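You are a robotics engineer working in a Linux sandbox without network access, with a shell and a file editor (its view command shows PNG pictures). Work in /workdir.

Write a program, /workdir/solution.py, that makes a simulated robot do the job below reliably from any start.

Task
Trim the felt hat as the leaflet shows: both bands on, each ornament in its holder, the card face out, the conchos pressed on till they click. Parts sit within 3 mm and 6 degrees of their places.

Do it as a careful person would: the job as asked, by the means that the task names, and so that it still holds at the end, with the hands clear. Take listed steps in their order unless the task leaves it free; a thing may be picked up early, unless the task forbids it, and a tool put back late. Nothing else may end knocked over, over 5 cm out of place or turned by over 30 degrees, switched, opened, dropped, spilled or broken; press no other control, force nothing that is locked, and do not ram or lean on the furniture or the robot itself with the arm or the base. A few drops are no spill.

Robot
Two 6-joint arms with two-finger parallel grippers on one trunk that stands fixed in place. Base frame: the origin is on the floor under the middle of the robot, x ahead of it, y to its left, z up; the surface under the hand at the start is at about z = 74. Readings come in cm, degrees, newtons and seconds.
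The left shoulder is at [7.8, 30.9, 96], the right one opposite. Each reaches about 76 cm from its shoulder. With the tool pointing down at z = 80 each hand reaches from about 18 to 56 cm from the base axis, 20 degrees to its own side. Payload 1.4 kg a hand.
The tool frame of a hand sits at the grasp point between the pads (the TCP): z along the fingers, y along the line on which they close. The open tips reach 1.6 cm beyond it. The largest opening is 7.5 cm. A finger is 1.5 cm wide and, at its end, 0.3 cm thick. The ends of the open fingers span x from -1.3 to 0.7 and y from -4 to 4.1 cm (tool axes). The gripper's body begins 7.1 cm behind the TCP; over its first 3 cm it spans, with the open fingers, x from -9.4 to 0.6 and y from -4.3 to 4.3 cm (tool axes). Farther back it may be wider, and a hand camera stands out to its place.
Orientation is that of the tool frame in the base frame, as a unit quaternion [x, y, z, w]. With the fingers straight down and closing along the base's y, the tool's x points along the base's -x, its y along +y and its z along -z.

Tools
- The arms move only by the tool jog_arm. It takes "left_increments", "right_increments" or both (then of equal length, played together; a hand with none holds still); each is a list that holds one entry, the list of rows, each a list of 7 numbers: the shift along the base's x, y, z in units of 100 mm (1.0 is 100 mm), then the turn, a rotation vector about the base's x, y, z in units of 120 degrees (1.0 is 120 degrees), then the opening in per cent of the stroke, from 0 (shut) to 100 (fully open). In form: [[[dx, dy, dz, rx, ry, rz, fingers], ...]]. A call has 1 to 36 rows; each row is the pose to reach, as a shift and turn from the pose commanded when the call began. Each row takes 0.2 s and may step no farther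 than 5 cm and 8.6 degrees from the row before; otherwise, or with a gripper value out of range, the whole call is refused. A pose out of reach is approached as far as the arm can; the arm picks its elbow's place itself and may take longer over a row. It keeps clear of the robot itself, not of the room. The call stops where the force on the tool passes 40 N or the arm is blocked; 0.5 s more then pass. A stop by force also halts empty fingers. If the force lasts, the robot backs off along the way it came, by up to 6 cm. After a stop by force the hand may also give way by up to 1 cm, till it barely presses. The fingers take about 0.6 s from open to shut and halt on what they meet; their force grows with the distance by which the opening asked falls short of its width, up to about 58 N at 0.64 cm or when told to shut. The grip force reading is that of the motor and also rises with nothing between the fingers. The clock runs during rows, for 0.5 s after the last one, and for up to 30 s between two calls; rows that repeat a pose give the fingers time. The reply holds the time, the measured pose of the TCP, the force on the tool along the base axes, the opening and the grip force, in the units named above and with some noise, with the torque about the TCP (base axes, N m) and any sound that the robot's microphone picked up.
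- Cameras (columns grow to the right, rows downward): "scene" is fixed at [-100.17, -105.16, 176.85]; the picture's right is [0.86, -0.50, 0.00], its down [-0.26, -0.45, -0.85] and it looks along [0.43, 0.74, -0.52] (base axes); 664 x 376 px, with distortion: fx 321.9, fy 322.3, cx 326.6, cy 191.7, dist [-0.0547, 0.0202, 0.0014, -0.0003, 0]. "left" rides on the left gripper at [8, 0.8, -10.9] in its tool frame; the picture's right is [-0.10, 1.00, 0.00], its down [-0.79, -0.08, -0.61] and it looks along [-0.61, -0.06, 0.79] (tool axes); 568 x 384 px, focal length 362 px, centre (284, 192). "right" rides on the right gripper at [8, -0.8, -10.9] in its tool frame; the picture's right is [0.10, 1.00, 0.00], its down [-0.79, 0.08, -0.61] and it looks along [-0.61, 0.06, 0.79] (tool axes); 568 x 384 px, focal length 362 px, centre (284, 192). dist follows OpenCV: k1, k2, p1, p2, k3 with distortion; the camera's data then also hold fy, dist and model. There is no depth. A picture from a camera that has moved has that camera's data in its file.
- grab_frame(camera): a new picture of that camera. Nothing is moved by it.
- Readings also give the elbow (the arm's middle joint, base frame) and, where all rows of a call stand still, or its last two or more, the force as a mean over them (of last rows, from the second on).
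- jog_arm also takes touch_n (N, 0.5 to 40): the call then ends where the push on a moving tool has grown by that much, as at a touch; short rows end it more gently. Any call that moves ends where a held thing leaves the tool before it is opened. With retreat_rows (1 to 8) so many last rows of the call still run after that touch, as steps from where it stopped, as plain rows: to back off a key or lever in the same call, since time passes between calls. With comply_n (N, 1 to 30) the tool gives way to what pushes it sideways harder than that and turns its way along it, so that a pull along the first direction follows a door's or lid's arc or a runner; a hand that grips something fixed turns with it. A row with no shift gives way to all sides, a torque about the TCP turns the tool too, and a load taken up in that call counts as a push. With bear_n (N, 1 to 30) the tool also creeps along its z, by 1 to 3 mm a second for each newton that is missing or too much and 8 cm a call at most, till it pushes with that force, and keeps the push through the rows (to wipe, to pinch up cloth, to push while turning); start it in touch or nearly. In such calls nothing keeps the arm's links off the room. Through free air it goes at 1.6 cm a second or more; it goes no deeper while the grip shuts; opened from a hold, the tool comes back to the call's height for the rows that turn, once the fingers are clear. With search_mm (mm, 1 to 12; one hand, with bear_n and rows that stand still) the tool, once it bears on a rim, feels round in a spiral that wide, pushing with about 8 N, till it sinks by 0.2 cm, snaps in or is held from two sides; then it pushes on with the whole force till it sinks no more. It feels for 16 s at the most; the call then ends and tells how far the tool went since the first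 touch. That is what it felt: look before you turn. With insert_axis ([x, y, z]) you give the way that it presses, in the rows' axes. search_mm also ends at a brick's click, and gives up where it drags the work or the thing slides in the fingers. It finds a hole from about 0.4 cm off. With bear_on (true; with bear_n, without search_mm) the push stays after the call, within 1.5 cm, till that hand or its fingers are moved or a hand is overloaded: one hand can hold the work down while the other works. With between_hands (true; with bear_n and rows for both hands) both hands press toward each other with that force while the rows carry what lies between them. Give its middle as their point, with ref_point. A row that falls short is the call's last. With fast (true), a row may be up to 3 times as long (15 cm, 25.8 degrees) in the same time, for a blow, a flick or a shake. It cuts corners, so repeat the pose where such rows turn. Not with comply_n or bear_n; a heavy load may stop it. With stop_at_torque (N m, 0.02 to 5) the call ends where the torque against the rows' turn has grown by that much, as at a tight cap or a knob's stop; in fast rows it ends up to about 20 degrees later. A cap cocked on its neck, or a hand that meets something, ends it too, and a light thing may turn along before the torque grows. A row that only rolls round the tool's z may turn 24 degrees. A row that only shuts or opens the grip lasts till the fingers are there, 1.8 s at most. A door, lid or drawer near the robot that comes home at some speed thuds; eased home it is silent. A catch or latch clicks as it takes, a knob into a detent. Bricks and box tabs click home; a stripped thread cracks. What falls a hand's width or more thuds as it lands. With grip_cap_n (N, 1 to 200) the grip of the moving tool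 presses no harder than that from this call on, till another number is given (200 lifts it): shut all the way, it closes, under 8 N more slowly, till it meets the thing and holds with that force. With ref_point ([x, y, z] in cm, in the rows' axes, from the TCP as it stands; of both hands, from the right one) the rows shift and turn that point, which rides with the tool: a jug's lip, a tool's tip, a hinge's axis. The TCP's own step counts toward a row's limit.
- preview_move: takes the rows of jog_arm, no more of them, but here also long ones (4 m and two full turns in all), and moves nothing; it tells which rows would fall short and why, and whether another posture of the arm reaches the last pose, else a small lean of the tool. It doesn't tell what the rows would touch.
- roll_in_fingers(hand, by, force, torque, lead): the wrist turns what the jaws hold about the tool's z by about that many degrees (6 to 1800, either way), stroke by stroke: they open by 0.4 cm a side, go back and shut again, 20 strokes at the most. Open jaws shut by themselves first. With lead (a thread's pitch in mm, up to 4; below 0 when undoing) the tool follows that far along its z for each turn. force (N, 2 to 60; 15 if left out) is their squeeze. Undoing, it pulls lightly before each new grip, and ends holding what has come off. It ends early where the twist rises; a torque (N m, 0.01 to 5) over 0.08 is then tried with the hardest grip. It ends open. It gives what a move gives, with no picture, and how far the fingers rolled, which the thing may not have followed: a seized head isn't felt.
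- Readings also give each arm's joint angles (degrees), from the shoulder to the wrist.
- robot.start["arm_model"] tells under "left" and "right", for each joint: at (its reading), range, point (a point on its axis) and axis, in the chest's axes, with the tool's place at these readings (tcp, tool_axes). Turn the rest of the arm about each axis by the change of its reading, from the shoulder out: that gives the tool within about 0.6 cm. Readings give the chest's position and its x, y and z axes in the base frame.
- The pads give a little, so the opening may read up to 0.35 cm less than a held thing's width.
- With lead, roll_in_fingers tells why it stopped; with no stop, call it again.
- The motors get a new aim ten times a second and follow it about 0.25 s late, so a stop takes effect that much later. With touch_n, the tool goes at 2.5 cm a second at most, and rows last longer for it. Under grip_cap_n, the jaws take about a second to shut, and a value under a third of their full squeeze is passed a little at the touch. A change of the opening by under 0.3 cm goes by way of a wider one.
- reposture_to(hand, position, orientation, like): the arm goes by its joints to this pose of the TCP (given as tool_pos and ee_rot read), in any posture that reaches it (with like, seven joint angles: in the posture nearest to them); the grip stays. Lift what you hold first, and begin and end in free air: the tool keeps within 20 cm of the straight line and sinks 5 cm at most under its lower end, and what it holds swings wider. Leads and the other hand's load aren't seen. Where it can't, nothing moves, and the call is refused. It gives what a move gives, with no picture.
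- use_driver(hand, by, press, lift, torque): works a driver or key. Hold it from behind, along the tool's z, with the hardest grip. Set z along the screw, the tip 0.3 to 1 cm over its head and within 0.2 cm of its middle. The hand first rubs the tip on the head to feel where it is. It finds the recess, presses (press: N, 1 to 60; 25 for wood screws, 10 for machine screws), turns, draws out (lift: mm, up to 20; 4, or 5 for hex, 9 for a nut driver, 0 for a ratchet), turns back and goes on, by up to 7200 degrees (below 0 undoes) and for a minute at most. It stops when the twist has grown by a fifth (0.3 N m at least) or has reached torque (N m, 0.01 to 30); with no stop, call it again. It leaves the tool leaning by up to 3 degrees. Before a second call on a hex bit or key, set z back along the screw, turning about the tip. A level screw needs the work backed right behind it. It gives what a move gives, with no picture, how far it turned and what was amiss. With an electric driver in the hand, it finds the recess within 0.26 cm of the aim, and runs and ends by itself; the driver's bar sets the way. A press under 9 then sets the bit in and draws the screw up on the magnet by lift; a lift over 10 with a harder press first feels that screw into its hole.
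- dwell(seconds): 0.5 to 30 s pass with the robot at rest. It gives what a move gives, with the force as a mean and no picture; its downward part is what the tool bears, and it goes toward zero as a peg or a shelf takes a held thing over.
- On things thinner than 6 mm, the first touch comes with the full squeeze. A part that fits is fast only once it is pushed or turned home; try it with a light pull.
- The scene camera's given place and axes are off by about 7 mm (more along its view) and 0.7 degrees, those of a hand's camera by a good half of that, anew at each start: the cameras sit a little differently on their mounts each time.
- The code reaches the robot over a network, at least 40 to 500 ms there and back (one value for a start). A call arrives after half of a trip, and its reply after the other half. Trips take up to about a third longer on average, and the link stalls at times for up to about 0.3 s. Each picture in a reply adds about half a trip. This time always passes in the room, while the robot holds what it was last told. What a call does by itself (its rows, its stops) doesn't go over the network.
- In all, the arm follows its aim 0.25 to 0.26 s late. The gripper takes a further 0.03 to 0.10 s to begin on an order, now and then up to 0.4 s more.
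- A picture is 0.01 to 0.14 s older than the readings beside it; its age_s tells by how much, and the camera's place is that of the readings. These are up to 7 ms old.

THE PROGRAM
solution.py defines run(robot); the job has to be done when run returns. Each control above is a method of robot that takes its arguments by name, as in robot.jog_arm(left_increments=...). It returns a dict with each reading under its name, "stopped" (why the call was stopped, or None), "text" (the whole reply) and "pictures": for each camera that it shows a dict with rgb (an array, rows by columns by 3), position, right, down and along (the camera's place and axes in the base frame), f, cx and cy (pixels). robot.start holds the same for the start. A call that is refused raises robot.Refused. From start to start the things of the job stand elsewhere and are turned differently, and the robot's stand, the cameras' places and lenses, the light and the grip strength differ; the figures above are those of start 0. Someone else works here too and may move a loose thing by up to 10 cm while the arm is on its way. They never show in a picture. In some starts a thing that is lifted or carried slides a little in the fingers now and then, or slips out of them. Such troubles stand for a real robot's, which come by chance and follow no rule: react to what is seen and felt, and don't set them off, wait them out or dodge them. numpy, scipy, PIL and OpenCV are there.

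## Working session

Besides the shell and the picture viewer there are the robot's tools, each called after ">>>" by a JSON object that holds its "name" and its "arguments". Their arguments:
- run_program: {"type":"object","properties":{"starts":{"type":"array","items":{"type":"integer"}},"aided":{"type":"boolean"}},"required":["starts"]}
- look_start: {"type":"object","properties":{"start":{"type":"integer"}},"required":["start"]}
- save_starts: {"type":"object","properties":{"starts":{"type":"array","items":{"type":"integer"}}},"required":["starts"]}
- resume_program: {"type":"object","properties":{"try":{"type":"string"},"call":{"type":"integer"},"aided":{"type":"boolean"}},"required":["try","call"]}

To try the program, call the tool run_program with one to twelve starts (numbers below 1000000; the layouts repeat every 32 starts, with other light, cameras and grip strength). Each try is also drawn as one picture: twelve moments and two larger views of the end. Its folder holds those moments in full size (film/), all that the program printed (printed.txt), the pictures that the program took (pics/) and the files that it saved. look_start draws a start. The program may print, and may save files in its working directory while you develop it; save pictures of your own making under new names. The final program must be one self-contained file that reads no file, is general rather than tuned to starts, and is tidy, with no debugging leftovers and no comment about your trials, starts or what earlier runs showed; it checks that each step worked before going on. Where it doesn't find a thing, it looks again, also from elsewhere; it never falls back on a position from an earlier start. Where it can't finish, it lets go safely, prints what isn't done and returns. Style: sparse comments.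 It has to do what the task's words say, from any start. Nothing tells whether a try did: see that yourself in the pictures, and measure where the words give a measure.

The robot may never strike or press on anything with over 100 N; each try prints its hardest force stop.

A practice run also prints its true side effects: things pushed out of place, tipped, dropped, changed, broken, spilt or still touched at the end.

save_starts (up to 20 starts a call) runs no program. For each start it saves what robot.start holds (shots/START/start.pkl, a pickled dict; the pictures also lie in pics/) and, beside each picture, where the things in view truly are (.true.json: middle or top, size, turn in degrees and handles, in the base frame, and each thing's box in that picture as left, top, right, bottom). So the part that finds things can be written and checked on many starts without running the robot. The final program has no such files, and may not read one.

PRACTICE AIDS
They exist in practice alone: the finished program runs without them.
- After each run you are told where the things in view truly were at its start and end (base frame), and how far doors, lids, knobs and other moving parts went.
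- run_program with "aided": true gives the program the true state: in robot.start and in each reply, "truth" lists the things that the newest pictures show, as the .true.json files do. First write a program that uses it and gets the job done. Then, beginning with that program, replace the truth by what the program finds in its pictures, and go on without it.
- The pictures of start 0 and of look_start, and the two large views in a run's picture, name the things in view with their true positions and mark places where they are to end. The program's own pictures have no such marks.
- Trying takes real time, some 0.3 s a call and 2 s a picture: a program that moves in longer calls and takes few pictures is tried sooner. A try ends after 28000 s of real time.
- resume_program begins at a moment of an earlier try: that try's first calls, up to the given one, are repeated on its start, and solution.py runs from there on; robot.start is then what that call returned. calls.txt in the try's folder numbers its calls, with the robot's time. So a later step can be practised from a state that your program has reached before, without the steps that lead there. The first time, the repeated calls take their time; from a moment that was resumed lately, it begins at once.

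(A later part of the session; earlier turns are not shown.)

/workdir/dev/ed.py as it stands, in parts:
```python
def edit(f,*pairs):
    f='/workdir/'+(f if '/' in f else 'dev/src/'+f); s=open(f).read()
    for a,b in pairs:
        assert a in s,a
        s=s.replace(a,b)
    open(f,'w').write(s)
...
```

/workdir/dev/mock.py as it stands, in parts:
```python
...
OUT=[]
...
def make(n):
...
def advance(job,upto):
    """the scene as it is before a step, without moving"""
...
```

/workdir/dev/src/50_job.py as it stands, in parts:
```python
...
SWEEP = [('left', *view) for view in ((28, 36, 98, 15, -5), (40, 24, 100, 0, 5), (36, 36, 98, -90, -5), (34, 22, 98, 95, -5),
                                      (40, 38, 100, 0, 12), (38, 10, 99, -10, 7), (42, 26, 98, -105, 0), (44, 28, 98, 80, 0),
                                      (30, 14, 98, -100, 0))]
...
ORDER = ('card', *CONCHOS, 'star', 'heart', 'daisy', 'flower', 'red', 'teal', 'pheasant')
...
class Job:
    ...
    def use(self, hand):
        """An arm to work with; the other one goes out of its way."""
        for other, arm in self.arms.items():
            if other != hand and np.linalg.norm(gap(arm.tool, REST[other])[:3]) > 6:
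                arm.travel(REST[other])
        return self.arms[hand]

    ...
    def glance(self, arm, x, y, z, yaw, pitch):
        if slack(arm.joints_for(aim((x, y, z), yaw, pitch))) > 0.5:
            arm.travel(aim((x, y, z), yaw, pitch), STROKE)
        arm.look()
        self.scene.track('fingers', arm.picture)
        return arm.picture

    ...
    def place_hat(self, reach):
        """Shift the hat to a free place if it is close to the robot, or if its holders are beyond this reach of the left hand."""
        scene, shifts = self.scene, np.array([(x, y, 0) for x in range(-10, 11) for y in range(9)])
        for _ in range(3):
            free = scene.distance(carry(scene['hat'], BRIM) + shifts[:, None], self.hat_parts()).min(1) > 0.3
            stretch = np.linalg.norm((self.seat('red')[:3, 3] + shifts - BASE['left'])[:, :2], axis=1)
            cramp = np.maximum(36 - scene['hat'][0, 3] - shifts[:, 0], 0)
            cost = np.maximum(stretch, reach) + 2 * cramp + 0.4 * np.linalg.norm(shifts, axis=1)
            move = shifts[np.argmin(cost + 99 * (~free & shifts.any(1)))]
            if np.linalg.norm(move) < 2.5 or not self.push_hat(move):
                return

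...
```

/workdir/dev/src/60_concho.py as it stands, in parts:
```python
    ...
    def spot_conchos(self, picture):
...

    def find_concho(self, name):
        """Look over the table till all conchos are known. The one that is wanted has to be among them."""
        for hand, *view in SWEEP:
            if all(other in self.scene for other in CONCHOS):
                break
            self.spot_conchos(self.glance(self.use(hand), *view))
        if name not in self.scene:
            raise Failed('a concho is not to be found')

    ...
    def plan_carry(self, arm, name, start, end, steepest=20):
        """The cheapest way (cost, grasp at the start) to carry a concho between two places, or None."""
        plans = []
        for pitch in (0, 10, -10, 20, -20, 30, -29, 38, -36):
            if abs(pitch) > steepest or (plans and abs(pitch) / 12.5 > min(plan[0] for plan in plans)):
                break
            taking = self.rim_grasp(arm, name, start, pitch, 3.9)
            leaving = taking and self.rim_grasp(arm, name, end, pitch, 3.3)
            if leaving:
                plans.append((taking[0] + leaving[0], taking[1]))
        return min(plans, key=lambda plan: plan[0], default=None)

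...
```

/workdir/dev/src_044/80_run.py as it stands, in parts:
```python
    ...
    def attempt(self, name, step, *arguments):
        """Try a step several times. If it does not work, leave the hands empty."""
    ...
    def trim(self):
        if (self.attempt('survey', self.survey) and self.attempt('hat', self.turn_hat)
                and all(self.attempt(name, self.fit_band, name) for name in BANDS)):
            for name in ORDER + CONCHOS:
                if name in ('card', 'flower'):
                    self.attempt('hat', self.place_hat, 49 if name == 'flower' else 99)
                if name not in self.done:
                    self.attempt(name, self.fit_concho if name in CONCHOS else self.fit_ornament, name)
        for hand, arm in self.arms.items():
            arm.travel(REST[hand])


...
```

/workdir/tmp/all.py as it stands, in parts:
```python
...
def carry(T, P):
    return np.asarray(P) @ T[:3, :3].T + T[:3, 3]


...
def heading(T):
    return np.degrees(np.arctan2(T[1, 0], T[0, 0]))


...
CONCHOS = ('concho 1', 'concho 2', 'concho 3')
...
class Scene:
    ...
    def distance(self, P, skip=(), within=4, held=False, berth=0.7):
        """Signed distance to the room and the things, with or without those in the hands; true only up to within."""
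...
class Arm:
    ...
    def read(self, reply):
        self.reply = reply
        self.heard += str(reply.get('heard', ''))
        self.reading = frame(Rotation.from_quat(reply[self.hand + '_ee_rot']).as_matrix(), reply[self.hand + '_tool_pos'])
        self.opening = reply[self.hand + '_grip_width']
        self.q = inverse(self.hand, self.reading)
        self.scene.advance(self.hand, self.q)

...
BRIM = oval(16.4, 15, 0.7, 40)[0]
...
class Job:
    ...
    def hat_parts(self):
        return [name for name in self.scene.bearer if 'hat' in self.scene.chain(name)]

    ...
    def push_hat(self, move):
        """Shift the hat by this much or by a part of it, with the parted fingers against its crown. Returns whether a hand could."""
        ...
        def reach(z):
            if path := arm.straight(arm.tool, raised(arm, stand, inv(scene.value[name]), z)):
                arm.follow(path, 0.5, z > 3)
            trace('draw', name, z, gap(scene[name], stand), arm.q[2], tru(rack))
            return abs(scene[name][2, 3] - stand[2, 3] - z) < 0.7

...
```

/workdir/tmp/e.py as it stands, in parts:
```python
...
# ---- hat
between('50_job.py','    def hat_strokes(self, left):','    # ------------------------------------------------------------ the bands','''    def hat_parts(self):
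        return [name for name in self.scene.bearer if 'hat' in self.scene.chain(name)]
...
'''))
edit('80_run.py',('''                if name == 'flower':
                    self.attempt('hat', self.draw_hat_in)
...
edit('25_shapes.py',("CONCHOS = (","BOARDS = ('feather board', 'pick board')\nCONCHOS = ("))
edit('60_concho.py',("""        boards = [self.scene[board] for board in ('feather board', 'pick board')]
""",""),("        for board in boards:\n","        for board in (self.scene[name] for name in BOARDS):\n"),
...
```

```bash
cd /workdir && cat dev/ed.py && cat dev/mock.py && cat dev/build.sh
```

```text
def edit(f,*pairs):
    f='/workdir/'+(f if '/' in f else 'dev/src/'+f); s=open(f).read()
    for a,b in pairs:
        assert a in s,a
        s=s.replace(a,b)
    open(f,'w').write(s)
def between(f,a,b,new):
    f='/workdir/'+(f if '/' in f else 'dev/src/'+f); s=open(f).read(); i=s.index(a); j=s.index(b,i) if b else len(s)
    open(f,'w').write(s[:i]+new+s[j:])
"""blind planning test: perfect arms, truth scene"""
exec(open('/workdir/dev/load.py').read())
import traceback
V=len(sys.argv)>2 and sys.argv[2]=='v'
OUT=[]
def trace(tag,*a):
    if 'not to be found' in str(a): return
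    if tag=='FAILED':
        m='FAILED %s: %s'%(a[0],a[1])+(' @'+'>'.join('%s:%d'%(f.name,f.lineno) for f in traceback.extract_tb(a[1].__traceback__)[1:]) if V else '')
    elif tag=='plan' and a[0] in RACKS: m='%s %.1f'%(a[0],a[1])+('(y%.0f t%.0f z%.1f tw%d sp%d l%.0f)'%a[2:8] if V or a[1]>3 else '')
    elif tag=='plan': m='%s %s %.1f'%(a[0][:4],a[1][0],min(a[-1]))
    elif tag=='fetch': m='c%s %s %.1f t%.0f'%(a[0][-1],a[2][0],a[1],a[3])
    elif tag=='relay': m='relay %.1f'%a[1]
    elif tag=='plan drag': m='DRAG c%s %s %.1f %s t%.0f'%(a[0][-1],a[1][0],min(a[2]),np.round(a[3][:2]),a[4])+str(a[5])
    elif tag=='twist': m='twist %.0f %s'%(a[0][5],np.round(a[1]).tolist())
    elif tag=='push hat': m='pushhat %s %s'%(a[0][0],np.round(a[1][:2]))
    else: return
    if m not in OUT or tag!='FAILED': OUT.append(m)
Job.misfit=lambda *a:0
tru=tc=lambda *a: None
class Rob:
    Refused=Failed
    def __init__(s,start): s.start=start
CLOCK=[0]; DBG={}
_r=Arm.route
def route(self,goal,opening):
    DBG.clear(); e=self.joints_for(goal); DBG.update(hand=self.hand,q=self.q,e=e,p=self.tool[:3,3],g=goal[:3,3],room=None if e is None else self.clearance([self.q,e],opening,self.cargo())); return _r(self,goal,opening)
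Arm.route=route
def play(self,poses,opening=None,**o):
    self.asked=self.asked if opening is None else opening; CLOCK[0]+=len(poses)*.2+.8
    self.opening=self.asked if self.asked>0 else W[0]; self.heard+='snap'
Arm.play=play
_f=Arm.follow
def follow(self,path,pace=1.,free=True,strain=0):
    _f(self,path,pace,False); self.q=np.array(path[-1]); self.scene.joints[self.hand]=self.q
    assert slack(self.q)>-1,self.q
def drag(self,poses,push): self.follow([self.joints_for(T) for T in poses])
Arm.drag=drag; Arm.follow=follow; Arm.allows=lambda s,T,o=0: True
def look(self):
    CLOCK[0]+=1.5; self.seen={n:(50,50) for n in self.scene.bearer}; return self.seen
Arm.look=look; W=[0]
_t=Job.take
def take(self,arm,name,grasp,above,opening,width): W[0]=width; return _t(self,arm,name,grasp,above,opening,width)
class Tip:
    def __init__(s,*a): s.pixel=s.belief=np.zeros(2)
    def update(s,p): pass
    def score(s,p): return np.zeros(2)
Job.take=take; Scene.track=lambda *a:(50,50)
Job.find=lambda self,name,*a,**k: None; Job.inspect_concho=lambda *a:None; Job.find_studs=lambda s:None; Job.find_concho=lambda *a:(_ for _ in ()).throw(Hopeless('not to be found'))
LAY=pickle.load(open('/workdir/tmp/layouts.pkl','rb'))
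def layout(n):
    tr,C=LAY[n%32]
    if TRUE['leaflet'] not in tr:
        a,b=tr[TRUE['feather board']]['centre'],tr[TRUE['pick board']]['centre']
        tr[TRUE['leaflet']]=dict(centre=[(a[0]+b[0])/2+35,(a[1]+b[1])/2,87],yaw=-90)
    return tr,C
def make(n):
    tr,C=layout(n); job=Job(Rob(pickle.load(open(f'/workdir/shots/{37 if n==5 else n}/start.pkl','rb')))); sc=job.scene
    def survey():
        for m in ('hat','feather board','pick board','leather band','bead band'): sc.put(m,truepose(m,tr))
        if TRUE['leaflet'] in tr: sc.put('leaflet',truepose('leaflet',tr))
        for m,(b,x) in RACKS.items(): sc.put(m,shift(x,11.78,.8),LYING,b)
        for m,c in zip(CONCHOS,C):
            T=shift(*c['centre'][:2],c['foot_top_z'][0])
            if c['tilt']>5: T=job.concho_rests(np.array(c['centre'])+(0,0,20),np.array([0,0,-1.]))[-1]
            sc.put(m,T)
    job.survey=survey; return job
def advance(job,upto):
    """the scene as it is before a step, without moving"""
    sc=job.scene; job.survey(); sc.put('hat',flat(*sc['hat'][:3,3],-90) if abs(heading(sc['hat'])+90)>9 else sc['hat'])
    for m in ('leather band','bead band')+ORDER:
        if m==upto: break
        if m in CONCHOS: sc.put(m,shift(*STUDS[CONCHOS.index(m)],0.6),LYING,'hat')
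        else: sc.put(m,SEATS[m][1],LYING,SEATS[m][0])
        job.done.append(m)
    for h,a in job.arms.items(): a.q=a.joints_for(REST[h]); sc.joints[h]=a.q
if __name__=='__main__':
  for n in eval(sys.argv[1]):
    job=make(n); CLOCK[0]=0; t0=time.time(); OUT.clear()
    try: job.trim()
    except Exception: print(traceback.format_exc()[-300:])
    print(n,'clock %d cpu %d |'%(CLOCK[0],time.time()-t0),', '.join(OUT),flush=True)
#!/bin/bash
# build.sh NAME: dev build with harness + dev/NAME.py ; build.sh final: clean build
cd /workdir
if [ "$1" = final ]; then cat dev/src/[0-9]*.py | grep -v '^ *trace(' > solution.py; else cat dev/src/[0-9]*.py dev/harness.py dev/$1.py > solution.py; fi
python3 -m py_compile solution.py && wc -l solution.py
```

```bash
cd /workdir && cat dev/src/55_ornament.py dev/src/40_motion.py
```

```text
    # ------------------------------------------------------------ the card, the picks, the feathers and the flower

    def ornament_grasps(self, name):
        """Grasps as (cost, tool pose, way out): on the faces, or from any side round the flower's ball."""
        kind = KINDS[name]
        if name == 'flower':
            poses = [(abs(pitch) / 40 + abs(roll) / 15, aim((0, 0, 10), yaw, pitch) @ turn('x', roll) @ shift(z=-0.5))
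                     for yaw in range(0, 181, 30) for pitch in (-10, 0, 8, 16) for roll in (0, 12, -12, 24, -24)]
            return [(cost, grasp, -2.3 * grasp[:3, 2]) for cost, grasp in poses]
        best, downs = 28 * (name == 'card'), (1.5, 3.5, 5.5, 6.6) if name in FEATHERS else (0.8,)
        return [(abs(pitch - best) / 40 + k / 3, aim((0, 0, kind.length - down), yaw, pitch), (down + 1.8) * UP)
                for k, down in enumerate(downs) for yaw in (0, 180) for pitch in range(-20, 41, 5)]

    def plan_ornament(self, arm, name):
        """A grasp with which the camera sees both the foot and its holder.

        A round stem may be spun in its rack by the closing fingers; it may also go in twisted, and be turned afterwards.
        A feather may lean outward, to leave the inner finger more room.
        """
        scene, seat, options = self.scene, self.seat(name), []
        spins, twists = ((0, 25, -25), (0, 20, -20, 40, -40, 60, -60)) if name in TUBES else ((0,), (0,))
        tangent = np.cross(UP, unit(-inv(SEATS[name][1])[:3, 3] * (1, 1, 0)))
        leans = [screw(np.r_[0, 0, 0, angle * tangent]) for angle in ((0, 4) if name in FEATHERS else (0,))]
        openings = [gape(name)] * 2 + [2 * KINDS[name].depth + 0.7] * 8
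        for (cost, grasp, out), spin, lean in itertools.product(self.ornament_grasps(name), spins, leans):
            eye, rack = grasp @ MOUNT[arm.hand], scene[name] @ turn('z', spin)
            slant = np.degrees(np.arccos(unit(eye[:3, 3])[2]))
            cost += (max(0, 19 - slant) / 4 + max(0, slant - 30) / 8 + abs(spin) / 12 + tilt_of(lean) / 5) * (name in TUBES)
            first = rack @ grasp if name == 'flower' else tipped(arm, rack, grasp)
            if arm.picture.project(inv(eye)[:3, 3])[1] < 22 or slack(arm.joints_for(first)) < 2:
                continue
            taking = [first, arm.eased(rack @ shift(*out) @ grasp), *(raised(arm, upright(rack), grasp, z) for z in (1.5, 3, 4.5))]
            leaving = [seat @ lean @ grasp, arm.eased(seat @ lean @ shift(*out) @ grasp)]
            if min(slack(arm.joints_for(T)) for T in taking + leaving) < 2:
                continue
            for twist in twists:
                there = seat @ lean @ turn('z', twist)
                mouth = carry(seat, (0, 0, 2.6 if name in TUBES else 1.6))
                if scene.clear_line(carry(there, eye[:3, 3] + 2.5 * UP), mouth, list(SEATS), 0.3):
                    poses = [*taking, *(there @ shift(z=z) @ grasp for z in (0, 2.5, 5.2)), *leaving]
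                    options.append((cost + abs(twist) / 30, poses, openings, (grasp, out, twist, lean, spin)))
        return self.rank(arm, options, [name])

    def sight_ornament(self, arm, name, bearer, pose, spread):
        """Whether an ornament stands at this place, as seen from the front or else from the sides. In its rack it may have spun."""
        scene, pictures = self.scene, []
        spins = (0, 20, -20, 42, -42, 65, -65, 90) if name in TUBES and bearer in BOARDS else (0,)

        def fit(spin):
            trial = scene.copy()
            trial.put(name, pose @ turn('z', spin), np.add(spread, (0, 0, 0, 0, 0, 6 * bool(spin))), bearer, 2 * UP)
            return sum(trial.track(name, picture)[0] for picture in pictures) * (0.9 if spin else 1), trial

        for side, tilt in ((0, 54), (35, 54), (-35, 54), (0, 25)):
            scene.put(name, pose, spread, bearer, 2 * UP)
            yaws = heading(scene[bearer]) + 90 + side + np.array([0, 20, -20, 40, -40])
            seen = arm.view(carry(scene[name], 0.6 * KINDS[name].length * UP), yaws, tilt, 23, [name])
            trace('sight', name, seen, self.misfit(name))
            if not seen:
                continue
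            if seen[name][0] and (len(spins) == 1 or not (pictures or self.misses)):
                return True
            if not seen[name][0] and not seen[bearer][0] and seen[bearer][1] > 15 and bearer not in self.vouched:
                raise Moved(bearer)
            pictures.append(arm.picture)
            if len(pictures) > 1 or tilt == 25:
                found, trial = max(map(fit, spins), key=lambda result: result[0])
                if found:
                    scene.adopt(trial)
                    return True
        return False

    def lift_ornament(self, arm, name):
        scene, (board, x) = self.scene, RACKS[name]
        stuck = scene.bearer[name] == 'leather band' and name == 'card'
        if not (stuck and self.sight_ornament(arm, name, 'leather band', SEATS[name][1] @ shift(z=0.7), (0.7, 0.1, 0.5, 3, 20, 3))):
            taken = scene.bearer[name] != board
            if not self.sight_ornament(arm, name, board, shift(x, 11.78, 0.8), (0.1, 0.1, 0.02, 2.5, 2.5, 4)) and taken:
                scene.forget(name)
                raise Hopeless(f'the {name} has fallen')
        plan = self.plan_ornament(arm, name)
        if not plan:
            raise Hopeless(f'the {arm.hand} hand cannot bring the {name} to its holder')
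        (grasp, self.out, self.twist, self.lean, spin), width = plan[1], 2 * KINDS[name].depth
        trace('plan', name, plan[0], heading(grasp), tilt_of(grasp @ DOWN), grasp[2, 3], self.twist, spin, tilt_of(self.lean))
        off = self.take(arm, name, turn('z', spin) @ grasp, carry(turn('z', spin), self.out), gape(name), width)
        rack = scene.bearer[name]
        aside = scene[rack][:3, :3] @ (-0.25 * scene.value[name][0, 3], -4.5, 0)
        spread = (0.1, 0.1, 0.1, 2, 2, 2.5) if width > 1 else (0.12, 0.04, 0.1, 0.7, 2, 0.6)
        slip = screw(off * ((1, 0, 1, 0, 1, 1) if width > 1 else (1, 0, 1, 0, 1, 0)))
        held = slip @ inv(grasp), spread, arm.hand, grasp[:3, 3]
        scene.put(name, *held)
        self.draw_out(arm, name, rack)
        arm.withdraw(aside + 0.7 * UP, 0.6)
        arm.look()
        if name == 'card':
            scene.track(name, arm.picture)
        else:
            self.tip = Tip(scene, name, arm.picture, *held)
            trace('tip', name, self.tip.pixel, self.tip.score(arm.picture).ravel()[self.tip.belief.argmax()])

    def draw_out(self, arm, name, rack):
        """Stand a gripped ornament upright and lift it in steps. A stem that jams takes the light rack along; then lower it again."""
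        scene, marks, stand = self.scene, arm.seen[rack][0], upright(self.scene[name])

        def reach(z):
            if path := arm.straight(arm.tool, raised(arm, stand, inv(scene.value[name]), z)):
                arm.follow(path, 0.5, z > 3)
            trace('draw', name, z, gap(scene[name], stand), arm.q[2], tru(rack))
            return abs(scene[name][2, 3] - stand[2, 3] - z) < 0.7

        risen = [reach(z) for z in (0.4, 1.4, 2.4, 3.4, 4.4)][-1] or reach(4.4)
        found, expected = arm.look()[rack]
        trace('drawn', name, risen, marks, found, expected)
        if (not risen or min(marks, expected) > 14 and not found) and all(reach(z) for z in (3.2, 2.2, 1.2, 0.2)):
            self.let_go(arm)
            raise Failed(f'the {name} does not come out of its rack')
        if scene[name][2, 3] < stand[2, 3] + 3.7:
            reach(4.6)

    def fit_ornament(self, name):
        scene, arm = self.scene, self.use(SIDES[RACKS[name][0]])
        if not arm.load:
            self.lift_ornament(arm, name)
        (self.pocket if name == 'card' else self.thread)(arm, name)
        trace('release', name, self.misfit(name))
        arm.set_fingers(arm.grip + 0.9)
        scene.put(name, SEATS[name][1] @ self.lean, LYING, 'leather band')
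        arm.withdraw(scene[name][:3, :3] @ (self.out + 1.2 * unit(self.out)))
        if not self.sight_ornament(arm, name, 'leather band', SEATS[name][1], (0.12, 0.12, 0.15, 3, 3, 4)) or tilt_of(scene[name]) > 11:
            raise Failed(f'the {name} is not seated')

    def sight_line(self, arm):
        """The way from the held thing's foot to the camera, for each cm of height, in the thing's frame."""
        eye = (inv(self.scene.value[arm.load]) @ MOUNT[arm.hand])[:3, 3]
        return eye / eye[2]

    def thread(self, arm, name):
        """Lead a stem along the line of sight into its tube. If it lands on the rim, learn the rim's height and try again."""
        scene, mouth, fault = self.scene, 2.55, 0

        def tip():
            return carry(inv(self.seat(name)) @ scene[name], fault * self.sight_line(arm)) - mouth * UP

        def astray(limit=0.45):
            return np.linalg.norm(tip()[:2]) > limit

        def goal(z, peck=(0, 0), twist=self.twist):
            held, stance = scene.value[name] @ shift(*fault * self.sight_line(arm)), self.lean @ turn('z', twist)
            slope = carry(stance, self.sight_line(arm)) * (1, 1, 0)
            aside = peck[0] * unit(slope) + peck[1] * np.cross(unit(slope), UP) + slope * min(z, 1) * (z > -0.3)
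            return self.seat(name) @ shift(*aside + (0, 0, mouth + z)) @ stance @ inv(held), held[:3, 3]

        def sink(depth, peck=(0, 0)):
            """Push down in steps for as long as the stem follows."""
            stalls = 0
            while (before := tip()[2]) > depth and stalls < 2 and not (before > -0.5 and astray()):
                arm.nudge(*goal(max(min(before, 0) - 0.6 - 0.3 * stalls, 0.05 - mouth), peck), free=False)
                stalls += tip()[2] > before - 0.15
            return tip()[2] <= depth

        outward = scene['leather band'][:3, :3] @ unit(SEATS[name][1][:3, 3] * (1, 1, 0))
        for k, peck in enumerate(((0, 0), (0, 0), (0.15, 0), (-0.1, 0), (0, 0), (0, 0.13), (0, -0.13), (0.28, 0), (-0.25, 0))):
            if k % 4 == 0:
                for move, z, distance in ((arm.slide if k else arm.travel, 2.6, 1.6), (arm.slide, 1.4, 1.2)):
                    move(shift(*distance * outward) @ goal(z)[0])
                    self.recheck(arm)
                    self.tip.update(arm.picture)
                    trace('tip', name, self.tip.pixel, self.tip.score(arm.picture).ravel()[self.tip.belief.argmax()])
                arm.slide(goal(1.0)[0])
            arm.settle(*goal(0.55, peck), 0.12, 3)
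            self.recheck(arm)
            arm.settle(*goal(0.35, peck), 0.07, 3)
            arm.nudge(*goal(-0.2, peck), free=False)
            entered = sink(-0.85, np.multiply(peck, 0.5))
            trace('peck', name, peck, fault, tip())
            if entered:
                self.recheck(arm)
                trace('in', name, tip())
                if not astray(0.3 + 0.01 * k) and (sink(0.4 - mouth) or tip()[2] < 0.75 - mouth):
                    break
            elif tip()[2] < 0.6:
                fault = np.clip(fault - 0.6 * tip()[2], -0.5, 0.8)
            arm.withdraw(max(0.7 - tip()[2], 0.5) * UP)
        else:
            raise Failed(f'the {name} does not go into its holder')
        if self.twist:
            for twist in np.linspace(self.twist, 0, abs(self.twist) // 10 + 1)[1:]:
                arm.follow([arm.joints_for(goal(0.25 - mouth, twist=twist)[0])], free=False)
            self.recheck(arm)
            arm.nudge(*goal(0.15 - mouth, twist=0), free=False)

    def pocket(self, arm, name):
        """Dip one corner of the card into the pocket, slide it to the end wall, and right the card as it sinks."""
        scene, mouth, back_wall = self.scene, 1.54, 0.65
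        side = np.sign(self.sight_line(arm)[0])

        def corners():
            """The near and the far corner, from the place where the end wall meets the mouth."""
            P = carry(inv(self.seat(name)) @ scene[name], [(-1.9 * side, 0, 0), (1.9 * side, 0, 0)])
            return P * (side, 1, 1) + (1.99, 0, -mouth)

        def goal(x, y, z, tilt=12):
            corner = scene.value[name] @ shift(-1.9 * side)
            return self.seat(name) @ shift(side * (x - 1.99), y, mouth + z) @ turn('y', -side * tilt) @ inv(corner), corner[:3, 3]

        def correct(axis, by):
            """A touch tells what the picture cannot: how far off the card is along the line of sight."""
            way = self.sight_line(arm) + (1.9 * side / 12, 0, 0)
            scene.value[name] = scene.value[name] @ shift(*way * np.clip(by / abs(way[axis]), -0.45, 0.45))

        arm.travel(goal(1.2, -0.5, 2.4)[0])
        self.recheck(arm)
        if name in self.troubles:
            self.refit(arm)
        arm.settle(*goal(0.8, -0.5, 1.1), 0.15, 3)
        self.recheck(arm)
        for back in (0.1, 0.15, 0, 0.28, 0.1, -0.1, 0.2):
            arm.settle(*goal(0.8, -0.35, 0.4), 0.12, 3)
            self.recheck(arm)
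            arm.settle(*goal(0.7, back, 0.25), 0.07, 3)
            for z in (-0.3, -0.65, -0.9):
                if corners()[0, 2] > -0.42:
                    arm.nudge(*goal(0.6, back, z), free=False)
            trace('dip', name, corners())
            if corners()[0, 2] < -0.3:
                for x in (0.05, -0.35):
                    arm.nudge(*goal(x, 0, -0.45, 9), free=False)
                    self.recheck(arm)
                    trace('slid', name, corners())
                    if corners()[0, 0] > x + 0.25:
                        break
                correct(0, -0.7 * corners()[0, 0])
                for z, tilt in ((-0.8, 7), (-1.05, 4), (-1.35, 0)):
                    if corners()[1, 2] > -0.55:
                        arm.nudge(*goal(0, 0, z, tilt), free=False)
                        trace('sink', name, corners())
                if corners()[1, 2] < -0.5:
                    break
            else:
                correct(2, 0.8 * (back_wall * (corners()[0, 2] > 0.15) - corners()[0, 2]))
            arm.nudge(*goal(0.4, 0, 0.45), free=False)
        else:
            raise Failed('the card does not go into its pocket')
        self.recheck(arm)
        for _ in range(3):
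            if corners()[:, 2].max() > 0.35 - mouth:
                arm.nudge(*goal(0.09, 0, 0.05 - mouth, 0), free=False)
        if corners()[:, 2].max() > 0.7 - mouth:
            raise Failed('the card sticks in its pocket')
        for _ in range(3):
            # The seated card is a handle by which to turn the band square on the hat.
            askew = heading(scene.value['leather band'])
            if abs(askew) > 1.5:
                T, point = goal(0.09, 0, 0.2 - mouth, 0)
                arm.nudge(scene['hat'] @ turn('z', -askew - 0.5 * np.sign(askew)) @ inv(scene['hat']) @ T, point, False)
                for band in ('leather band', 'bead band'):
                    scene.doubt(band, (0.03, 0.03, 0, 0, 0, 0.5 * abs(askew)))
                self.recheck(arm)
                trace('square', askew, heading(scene.value['leather band']), tru('leather band'), tru('hat'))
< truncated lines 262-293 >
...Failed):
    def __init__(self, name):
        super().__init__(f'the {name} slipped out of the fingers')
        self.name = name


def friction(q):
    return np.array([0.35, 0.82 + 0.85 * np.sin(np.radians(q[1])), 0.76, 0.66, 0.58, 0.6])


def finger_balls(opening):
    finger = FINGER + (0, opening / 2, 0, 0)
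    return np.r_[finger, finger * (1, -1, 1, 1)]


def body_room(reading, opening):
    """How far a gripper is from where the robot, going by its own readings, holds it off its body."""
    balls = np.r_[finger_balls(opening), HULL]
    return (robot_solid(carry(reading, balls[:, :3])) - balls[:, 3]).min() - 1.4 if reading[0, 3] < 38 else 9


def arm_balls(frames, opening, cargo=(), low=0):
    """Balls that fill an arm. Fingertips that are meant to come down near a surface count as so much higher (low)."""
    _, elbow, wrist, _, tool = frames
    balls = np.vstack([finger_balls(opening), PALM, *cargo])
    points = np.r_[carry(tool, balls[:, :3]) + np.outer(balls[:, 2] > 0, low * UP), carry(wrist, MOTOR[:, :3]),
                   np.linspace(wrist[:3, 3], elbow[:3, 3], 6)]
    return np.c_[points, np.r_[balls[:, 3], MOTOR[:, 3], [3.4] * 6]]


class Arm:
    def __init__(self, robot, scene, hand):
        self.robot, self.scene, self.hand = robot, scene, hand
        self.heard, self.grip, self.origin = '', 0, None
        self.read(robot.start)
        scene.trust_start(hand)
        self.sent, self.asked = self.reading, self.opening
        self.bias, self.trim, self.adrift = np.zeros(6), 0.8, False
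        self.picture = self.develop(robot.start)

    def read(self, reply):
        self.reply = reply
        self.heard += str(reply.get('heard', ''))
        self.reading = frame(Rotation.from_quat(reply[self.hand + '_ee_rot']).as_matrix(), reply[self.hand + '_tool_pos'])
        self.opening = reply[self.hand + '_grip_width']
        self.q = inverse(self.hand, self.reading)
        self.scene.advance(self.hand, self.q)

    def develop(self, reply):
        return Picture(self.hand, reply['pictures'][self.hand], self.q, self.opening)

    def look(self):
        """Take a picture and fit the things in it. Returns (found, expected) edge points by name."""
        reply = self.robot.grab_frame(camera=self.hand)
        self.heard += str(reply.get('heard', ''))
        self.picture = self.develop(reply)
        self.seen = self.scene.watch(self.picture)
        return self.seen

    @property
    def tool(self):
        self.scene.joints[self.hand] = self.q
        return self.scene[self.hand]

    @property
    def load(self):
        return next((name for name, holder in self.scene.bearer.items() if holder == self.hand), None)

    def joints_for(self, T):
        q = inverse(self.hand, inv(self.scene.value[self.hand, 'stand']) @ T)
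        return None if q is None else q - self.scene.error(self.hand)

    def ease(self, T):
        """Below 0 near a joint's end or the arm's full stretch, where it follows its command badly."""
        q = self.joints_for(T)
        return -99 if q is None else min(slack(q) - 4, q[2] - 42, 0)

    def eased(self, T, most=12, point=(0, 0, 0)):
        """A pose, leant about a point of the tool toward the shoulder if the wrist is too far off otherwise."""
        if not self.ease(T):
            return T
        axis, at = np.cross(unit((T[:3, 3] - BASE[self.hand]) * (1, 1, 0)), UP), shift(*point)
        return max((moved(T @ at, np.r_[0, 0, 0, angle * axis]) @ inv(at) for angle in np.linspace(0, most, 5)), key=self.ease)

    def rows(self, poses):
        fingers = float(np.clip(100 * self.asked / STROKE, 0, 100))
        steps = np.round([gap(T, self.sent) / (10, 10, 10, 120, 120, 120) for T in poses], 7).tolist()
        return {self.hand + '_increments': [[[*step, fingers] for step in steps]]}

    def play(self, poses, opening=None, **options):
        """Command these poses, one a row. Returns why the robot stopped early, or None."""
        self.asked = self.asked if opening is None else opening
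        steps = []
        for last, T in zip([self.sent, *poses], poses):
            d = gap(T, last)
            n = int(max(np.linalg.norm(d[:3]) / 4.5, np.linalg.norm(d[3:]) / 8)) + 1
            steps += [moved(last, d * k / n) for k in range(1, n)] + [T]
        for k in range(0, len(steps), 36):
            self.read(self.robot.jog_arm(**self.rows(steps[k:k + 36]), **options))
            self.sent = steps[k:k + 36][-1]
            stop = self.reply['stopped'] or ('short' in self.reply['text'] and 'a row fell short')
            if stop:
                self.anchor()
            if self.load and self.asked == 0 and (self.opening < 0.5 * self.grip - 0.04 or 'left the' in str(stop)):
                name = self.load
                self.scene.hand_over(name, None, np.zeros(6))
                raise Dropped(name)
            if stop:
                return stop
        return None

    def anchor(self):
        """After a stop the arm's command is unknown, so it is sent to the pose in which it stands."""
        self.sent, self.trim, self.adrift = self.reading, 0.9, False
        position, orientation, joints = (self.reply[f'{self.hand}_{key}'] for key in ('tool_pos', 'ee_rot', 'joint angles'))
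        try:
            self.read(self.robot.reposture_to(hand=self.hand, position=position, orientation=orientation, like=joints))
        except self.robot.Refused:
            self.adrift = True

    def follow(self, path, pace=1.0, free=True, strain=0.0):
        """Run along a joint path. Each joint's command leads by its friction and by a bias that is learnt in free air."""
        poses, last = [], self.q
        for q in path:
            speed = max(np.linalg.norm(gap(forward(self.hand, q), forward(self.hand, last))[:3]) / 2.2, np.abs(q - last).max() / 6)
            n = int(speed / pace) + 1
            lead = self.bias + strain + friction(q) * np.clip((q - last) / 0.05, -1, 1)
            poses += [forward(self.hand, last + (q - last) * k / n + lead) for k in range(1, n + 1)]
            last = q
        stop = self.play(poses + poses[-1:] * (min(2, len(poses) - 1) + 3 * (last[2] < 48)))
        if free and not stop:
            self.bias = np.clip(self.bias + self.trim * np.clip(last - self.q, -1.2 * self.trim, 1.2 * self.trim), -2, 2)
            self.trim = max(0.25, 0.7 * self.trim)
        return stop

    def straight(self, start, goal):
        d = gap(goal, start)
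        n = int(max(np.linalg.norm(d[:3]), np.linalg.norm(d[3:]) / 4)) + 1
        path = [self.joints_for(moved(start, d * k / n)) for k in range(1, n + 1)]
        return path if min(map(slack, path)) > 0.5 else None

    def slide(self, goal, pace=0.6, free=True):
        path = self.straight(self.tool, goal)
        if path is None:
            raise Failed('a place is out of reach')
        return self.follow(path, pace, free)

    def withdraw(self, way, pace=0.4):
        """Move the tool, or what it holds, along a vector as far as the arm reaches."""
        start, point = self.tool, self.scene.value[self.load][:3, 3] if self.load else TIPS
        for part in np.arange(1, 0.1, -0.1):
            goal = self.eased(shift(*part * way) @ start, min(12, 3 * np.linalg.norm(way)), point)
            if path := self.straight(start, goal):
                self.follow(path, pace)
                if carry(goal - self.tool, point) @ unit(way) > 0.7:
                    self.follow(path[-1:], pace)
                return

    def set_fingers(self, opening, **options):
        return self.play([self.sent] * 2, opening, **options)

    def narrow(self, opening):
        """Close the empty fingers to this width, once they are off anything that stands between them."""
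        for _ in range(3):
            if self.clearance([self.q] * 6, np.linspace(opening, self.opening, 6)).min() < 0.8:
                self.withdraw(3 * UP)
        self.set_fingers(opening)

    def jacobian(self, point):
        """Shift and turn of a point of the tool for a degree of each joint."""
        at, q = shift(*point), self.q + self.scene.error(self.hand)
        return np.array([gap(forward(self.hand, q + 0.01 * e) @ at, forward(self.hand, q) @ at) / 0.01 for e in np.eye(6)]).T

    def bear(self, goal, force):
        """Step to a pose in which the fingertips press with this force: the soft joints are sent farther by what they give."""
        if slack(q := self.joints_for(goal)) > 0:
            self.follow([q], 1.2, not force.any(), GIVE * (force @ self.jacobian(TIPS)[:3]))

    def nudge(self, goal, point=(0, 0, 0), free=True):
        """One small step that brings a point of the tool to its goal, by as few joints as will do: each adds jitter."""
        weight = np.array([1, 1, 0.6, 0.06, 0.06, 0.06])
        J, options = self.jacobian(point) * weight[:, None], []
        want = gap(goal @ shift(*point), self.tool @ shift(*point)) * weight
        for used in itertools.product((0, 1), repeat=6):
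            part = J * used
            change = np.linalg.solve(part.T @ part + 3e-4 * np.eye(6), part.T @ want)
            options.append((np.sum((J @ change - want) ** 2) + 0.7 * np.sum((part * JITTER) ** 2), change))
        return self.follow([self.q + min(options, key=lambda option: option[0])[1]], free=free)

    def settle(self, goal, point=(0, 0, 0), tolerance=0.1, tries=4):
        for _ in range(tries):
            left = gap(goal @ shift(*point), self.tool @ shift(*point))
            if np.linalg.norm(left * (1, 1, 0.5, 0.04, 0.04, 0.04)) < tolerance:
                break
            self.nudge(goal, point)

    def clearance(self, joints, opening, cargo=(), skip=(), low=0):
        """The least distance between the arm, with what it carries, and the room, for each posture."""
        postures = list(zip(joints, np.broadcast_to(opening, len(joints))))
        balls = np.array([arm_balls(self.scene.links(self.hand, q), width, cargo, low) for q, width in postures])
        body = np.array([body_room(forward(self.hand, q), width) for q, width in postures])
        return np.minimum((self.scene.distance(balls[..., :3], skip, berth=-1) - balls[..., 3]).min(1), 1.5 * body - 0.45)

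    def cargo(self):
        if not self.load:
            return ()
        balls = KINDS[self.load].balls
        return np.c_[carry(self.scene.value[self.load], balls[:, :3]), balls[:, 3]]

    def waypoints(self, T, count, rng):
        """Postures above and behind a pose."""
        stops = []
        for k in range(count):
            inward = (BASE[self.hand] - T[:3, 3]) * (1, 1, 0) * rng.uniform(0, 0.4) * (k % 3 == 1)
            q = self.joints_for(shift(*inward + rng.normal(0, 2 * k / count, 3) + (0, 0, rng.uniform(1, 16))) @ T)
            if k % 3 == 2 or slack(q) < 3 or q[2] < 38:
                lift = rng.uniform(3, 35)
                q = self.joints_for(T) + (0, -lift, lift * rng.uniform(0, 1.2), 0, 0, 0) + rng.normal(0, (4, 0, 0, 15, 8, 12))
            if slack(q) > 3 and 38 < q[2] < 130:
                stops.append(q)
        return stops

    def route(self, goal, opening):
        """A short joint path through free air, from a road map whose legs are tested as they are needed."""
        end = self.joints_for(goal)
        if slack(end) < 0.5:
            raise Failed('a place is out of reach')
        cargo, rng = self.cargo(), np.random.default_rng(0)
        room, ends = self.clearance([self.q, end], opening, cargo), np.array([self.tool[:3, 3], goal[:3, 3]])

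        def free(path):
            places = np.array([self.scene.links(self.hand, q)[-1, :3, 3] for q in path])
            wanted = np.minimum(2.2, (room + 0.25 * np.linalg.norm(places[:, None] - ends, axis=2)).min(1) - 0.3)
            return self.clearance(path, opening, cargo) > wanted

        for count in (0, 18, 60, 150):
            nodes = np.array([self.q, end, *self.waypoints(self.tool, count, rng), *self.waypoints(goal, count, rng)])
            nodes = nodes[np.r_[True, True, free(nodes)[2:]]]
            lengths = np.abs((nodes[:, None] - nodes) * (1, 1, 1, 0.6, 0.6, 0.3)).max(2) + 4
            tested = set()
            while len(tested) < 400 and (before := dijkstra(lengths, False, 1, True)[1])[0] >= 0:
                way = [0]
                while way[-1] != 1:
                    way.append(before[way[-1]])
                for a, b in sorted(set(map(tuple, np.sort([way[:-1], way[1:]], 0).T)) - tested):
                    tested.add((a, b))
                    if not free(np.linspace(nodes[a], nodes[b], int(lengths[a, b] / 1.5) + 1)[1:-1]).all():
                        lengths[a, b] = lengths[b, a] = 0
                        break
                else:
                    return nodes[way[1:]]
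        raise Failed('there is no free way')

    def travel(self, goal, opening=None):
        """Go to a pose through free air. Fingers that are to open wider do so on arrival."""
        if self.adrift:
            self.anchor()
        if opening is not None and opening < self.asked - 0.2:
            self.narrow(opening)
        corners = self.route(goal, self.opening)
        self.trim = max(self.trim, 0.5)
        stop = self.follow([q for q in corners for _ in range(2)][:-1], pace=0.7 if self.load else 1.0)
        if stop and np.abs(self.q - corners[-1]).max() > 3:
            raise Failed(f'the {self.hand} arm stopped on its way: {stop}')
        if opening is not None and opening > self.asked + 0.2:
            self.set_fingers(opening)

    def bearing(self, point):
        return np.degrees(np.arctan2(*(point - BASE[self.hand])[1::-1]))

    def gaze(self, target, distance, yaw, tilt):
        """The tool pose whose camera sees the target above the fingers, along yaw and tilted from the vertical."""
        T = aim((0, 0, 0), yaw, tilt - 26)
        return shift(*(target - distance * aim((0, 0, 0), yaw, tilt)[:3, 2] - (T @ MOUNT[self.hand])[:3, 3])) @ T

    def view(self, target, yaws, tilt=35, distance=22, skip=(), floor=TABLE):
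        """Look at a point from a free place, along one of the yaws (the first is best). Returns None if there is none."""
        options = []
        for (k, yaw), lean, more in itertools.product(enumerate(yaws), (0, -10, 10, -20, 20), (0, 4, 9, 16)):
            T = self.gaze(target, distance + more, yaw, tilt + lean)
            if slack(self.joints_for(T)) > 5 and T[2, 3] > floor:
                options.append((k + abs(lean) / 12 + more / 5 - self.ease(T) / 8, T))
        openings = [self.opening] if self.load else np.linspace(0, STROKE, 4)
        for _, T in sorted(options, key=lambda option: option[0]):
            if (self.clearance([self.joints_for(T)] * len(openings), openings, self.cargo()).min() > 2
                    and self.scene.clear_line((T @ MOUNT[self.hand])[:3, 3], target, skip)):
                try:
                    self.travel(T, None if self.load else STROKE)
                except Failed:
                    continue
                return self.look()
```

```bash
cd /workdir && export OMP_NUM_THREADS=1 && python3 - <<'E'
exec(open('dev/ed.py').read())
edit('60_concho.py',
('''    def find_concho(self, name):
        """Look over the table till all conchos are known. The one that is wanted has to be among them."""
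        for hand, *view in SWEEP:
            if all(other in self.scene for other in CONCHOS):
                break
            self.spot_conchos(self.glance(self.use(hand), *view))
        if name not in self.scene:
''','''    def sweep(self):
        """Look over the table till all conchos are known."""
        for hand, *view in SWEEP:
            if not all(name in self.scene for name in CONCHOS):
                self.spot_conchos(self.glance(self.use(hand), *view))

    def find_concho(self, name):
        self.sweep()
        if name not in self.scene:
'''),
("(0, 10, -10, 20, -20, 30, -29, 38, -36)","(0, 10, -10, 20, -20, -25, -29, 30, -33, -37, 38)"))
edit('50_job.py',
('''        """Shift the hat to a free place if it is close to the robot, or if its holders are beyond this reach of the left hand."""
        scene, shifts = self.scene, np.array([(x, y, 0) for x in range(-10, 11) for y in range(9)])
''','''        """Shift the hat if it is close to the robot or hems in a concho there, or if its holders are beyond the left hand's reach."""
        scene, shifts = self.scene, np.array([(x, y, 0) for x in range(-10, 11) for y in range(9)])
        conchos = [scene[name][:2, 3] for name in CONCHOS if name in scene]
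        nearest = max([36] + [x + 26.5 for x, y in conchos if x < 19.3 and abs(y - scene['hat'][1, 3]) < 12])
'''),
("np.maximum(36 - scene['hat'][0, 3]","np.maximum(nearest - scene['hat'][0, 3]"))
edit('80_run.py',
('''            for name in ORDER + CONCHOS:
''','''            self.attempt('sweep', self.sweep)
            for name in ORDER + CONCHOS:
'''))
edit('dev/mock.py',("Job.find_studs=lambda s:None;","Job.find_studs=lambda s:None; Job.sweep=lambda s:None;"))
E
python3 dev/lint.py; dev/build.sh full; (timeout 400 python3 dev/mock.py "[9,3,0]" > tmp/m1.txt 2>&1 &) ; timeout 400 python3 dev/mock.py "[10,14,8]"; sleep 5; cat tmp/m1.txt
```

```text
unused def run
unused def __contains__
unused def __getitem__
long lines [] lines 2273
2399 solution.py
10 clock 903 cpu 19 | leat r 0.7, bead r 0.8, card 3.2(y-0 t10 z5.2 tw0 sp0 l0), c1 l 0.0 t0, relay 1.4, c2 l 0.0 t0, relay 0.0, c3 r 1.8 t20, star 0.8, heart 0.4, daisy 0.1, flower 0.4, red 0.0, teal 0.1, pheasant 0.1
14 clock 953 cpu 17 | leat r 0.9, bead r 0.8, card 3.4(y-0 t5 z5.2 tw0 sp0 l0), c1 l 2.7 t33, relay 2.1, c2 l 2.5 t20, relay 0.7, c3 l 1.6 t20, relay 0.6, star 1.4, heart 0.9, daisy 0.2, flower 0.7, red 0.2, teal 0.1, pheasant 0.1
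8 clock 897 cpu 16 | leat l 0.3, bead r 0.8, card 2.3, c1 l 0.0 t0, relay 0.8, c2 l 0.0 t0, relay 0.0, c3 r 0.3 t0, star 0.3, heart 0.0, daisy 0.1, flower 0.4, red 0.0, teal 0.1, pheasant 0.1
9 clock 935 cpu 21 | leat r 1.2, bead r 0.8, card 3.1(y-0 t15 z5.2 tw0 sp0 l0), c1 l 0.0 t0, relay 0.9, c2 l 0.0 t0, relay 0.0, c3 r 6.1 t25, relay 0.3, star 0.3, heart 0.0, daisy 0.1, flower 0.4, red 0.0, teal 0.1, pheasant 0.1
3 clock 905 cpu 18 | leat r 0.0, bead r 0.8, card 3.9(y-0 t5 z5.2 tw0 sp0 l0), c1 l 0.0 t0, relay 1.9, c2 l 0.0 t0, relay 0.0, c3 r 0.5 t0, star 1.5, heart 0.9, daisy 0.1, flower 0.8, red 0.5, teal 0.2, pheasant 0.2
```

```bash
cd /workdir && export OMP_NUM_THREADS=1 && cat tmp/m1.txt | tail -1 && cat > dev/t8.py <<'E'
import sys; sys.argv=['x','[]']
exec(open('/workdir/dev/mock.py').read())
job=make(9); advance(job,'card'); scene=job.scene
for n in scene.bearer: print(n, scene[n][:3,3].round(1), round(heading(scene[n])))
shifts=np.array([(x, y, 0) for x in range(-10, 11) for y in range(-8,9)])
d=scene.distance(carry(scene['hat'], BRIM) + shifts[:, None], job.hat_parts()).min(1)
np.set_printoptions(linewidth=200,precision=1,suppress=True)
print(d.reshape(21,17)[10:])
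print(job.push_hat(np.array([5,0,0])),OUT)
E
timeout 300 python3 dev/t8.py
```

```text
0 clock 1211 cpu 20 | twist -48 [[44.0, -90.0, 22.0, 0.0], [-136.0, 90.0, 15.0, 0.0]], twist -48 [[72.0, -90.0, 15.0, 15.0], [-108.0, 90.0, 15.0, 0.0]], twist -65 [[148.0, -90.0, 15.0, 15.0], [-32.0, 90.0, 15.0, 0.0]], twist -19 [[210.0, -90.0, 15.0, 0.0], [30.0, 90.0, 15.0, 0.0]], leat r 0.0, bead r 0.8, card 4.0(y-0 t5 z5.2 tw0 sp0 l0), c1 l 2.1 t0, relay 1.2, c2 l 3.4 t38, relay 0.0, c3 l 2.8 t30, relay 0.0, star 2.1, heart 0.4, daisy 0.6, flower 1.0, red 0.5, teal 0.9, pheasant 1.5
hat [39.3 -9.6 74. ] -88
feather board [32.5 21.3 74. ] -91
pick board [ 32.4 -40.7  74. ] -90
leather band [39.3 -9.6 74.5] -88
bead band [39.3 -9.6 77.7] -88
leaflet [66.9 -7.5 74. ] -91
red [44.4 29.8 74.8] -91
pheasant [44.3 24.  74.8] -91
flower [44.2 18.2 74.8] -91
teal [44.1 12.4 74.8] -91
card [ 44.2 -32.   74.8] -90
heart [ 44.2 -37.8  74.8] -90
daisy [ 44.2 -43.6  74.8] -90
star [ 44.2 -49.4  74.8] -90
concho 1 [44.7 41.7 74. ] 0
concho 2 [53.8 26.6 74. ] 0
concho 3 [17.6 -8.2 74. ] 0
[[-0.4 -0.4 -0.4 -0.4 -0.4 -0.1  0.2  0.7  0.7  0.7 -0.1 -0.1 -0.4 -0.7 -0.7 -0.7 -0.7]
 [-0.7 -0.7 -0.7 -0.7 -0.4 -0.1  0.2  0.7  0.7  0.7 -0.1 -0.1 -0.4 -0.4 -0.3 -0.3 -0.3]
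 [-0.1 -0.1 -0.1 -0.1 -0.1 -0.1  0.2  0.7  0.7  0.7 -0.1 -0.1 -0.7 -0.7 -0.7 -0.7 -0.7]
 [-0.7 -0.7 -0.7 -0.7 -0.7 -0.1  0.1  0.1  0.1  0.1 -0.1 -0.1 -0.1 -0.1 -0.1 -0.1 -0.1]
 [-1.  -0.9 -0.9 -0.9 -0.9 -0.9 -0.9 -0.9 -0.8 -0.8 -0.8 -0.8 -0.8 -0.8 -0.7 -0.7 -0.7]
 [-1.9 -1.9 -1.9 -1.9 -1.8 -1.8 -1.8 -1.8 -1.8 -1.8 -1.7 -1.7 -1.7 -1.7 -1.7 -1.7 -1.6]
 [-2.8 -2.8 -2.8 -2.8 -2.8 -2.8 -2.7 -2.7 -2.7 -2.7 -2.7 -2.7 -2.6 -2.6 -2.6 -2.6 -2.6]
 [-3.8 -3.8 -3.8 -3.7 -3.7 -3.7 -3.7 -3.7 -3.7 -3.6 -3.6 -3.6 -3.6 -3.6 -3.6 -3.5 -3.5]
 [-4.7 -4.7 -4.7 -4.7 -4.7 -4.6 -4.6 -4.6 -4.6 -4.6 -4.6 -4.5 -4.5 -4.5 -4.5 -4.5 -4.5]
 [-5.7 -5.6 -5.6 -5.6 -5.6 -5.6 -5.6 -5.6 -5.5 -5.5 -5.5 -5.5 -5.5 -5.5 -5.4 -5.4 -5.4]
 [-6.6 -6.6 -6.6 -6.6 -6.5 -6.5 -6.5 -6.5 -6.5 -6.5 -6.4 -6.4 -6.4 -6.4 -6.4 -6.4 -6.3]]
True ['pushhat r [ 3. -1.]']
```

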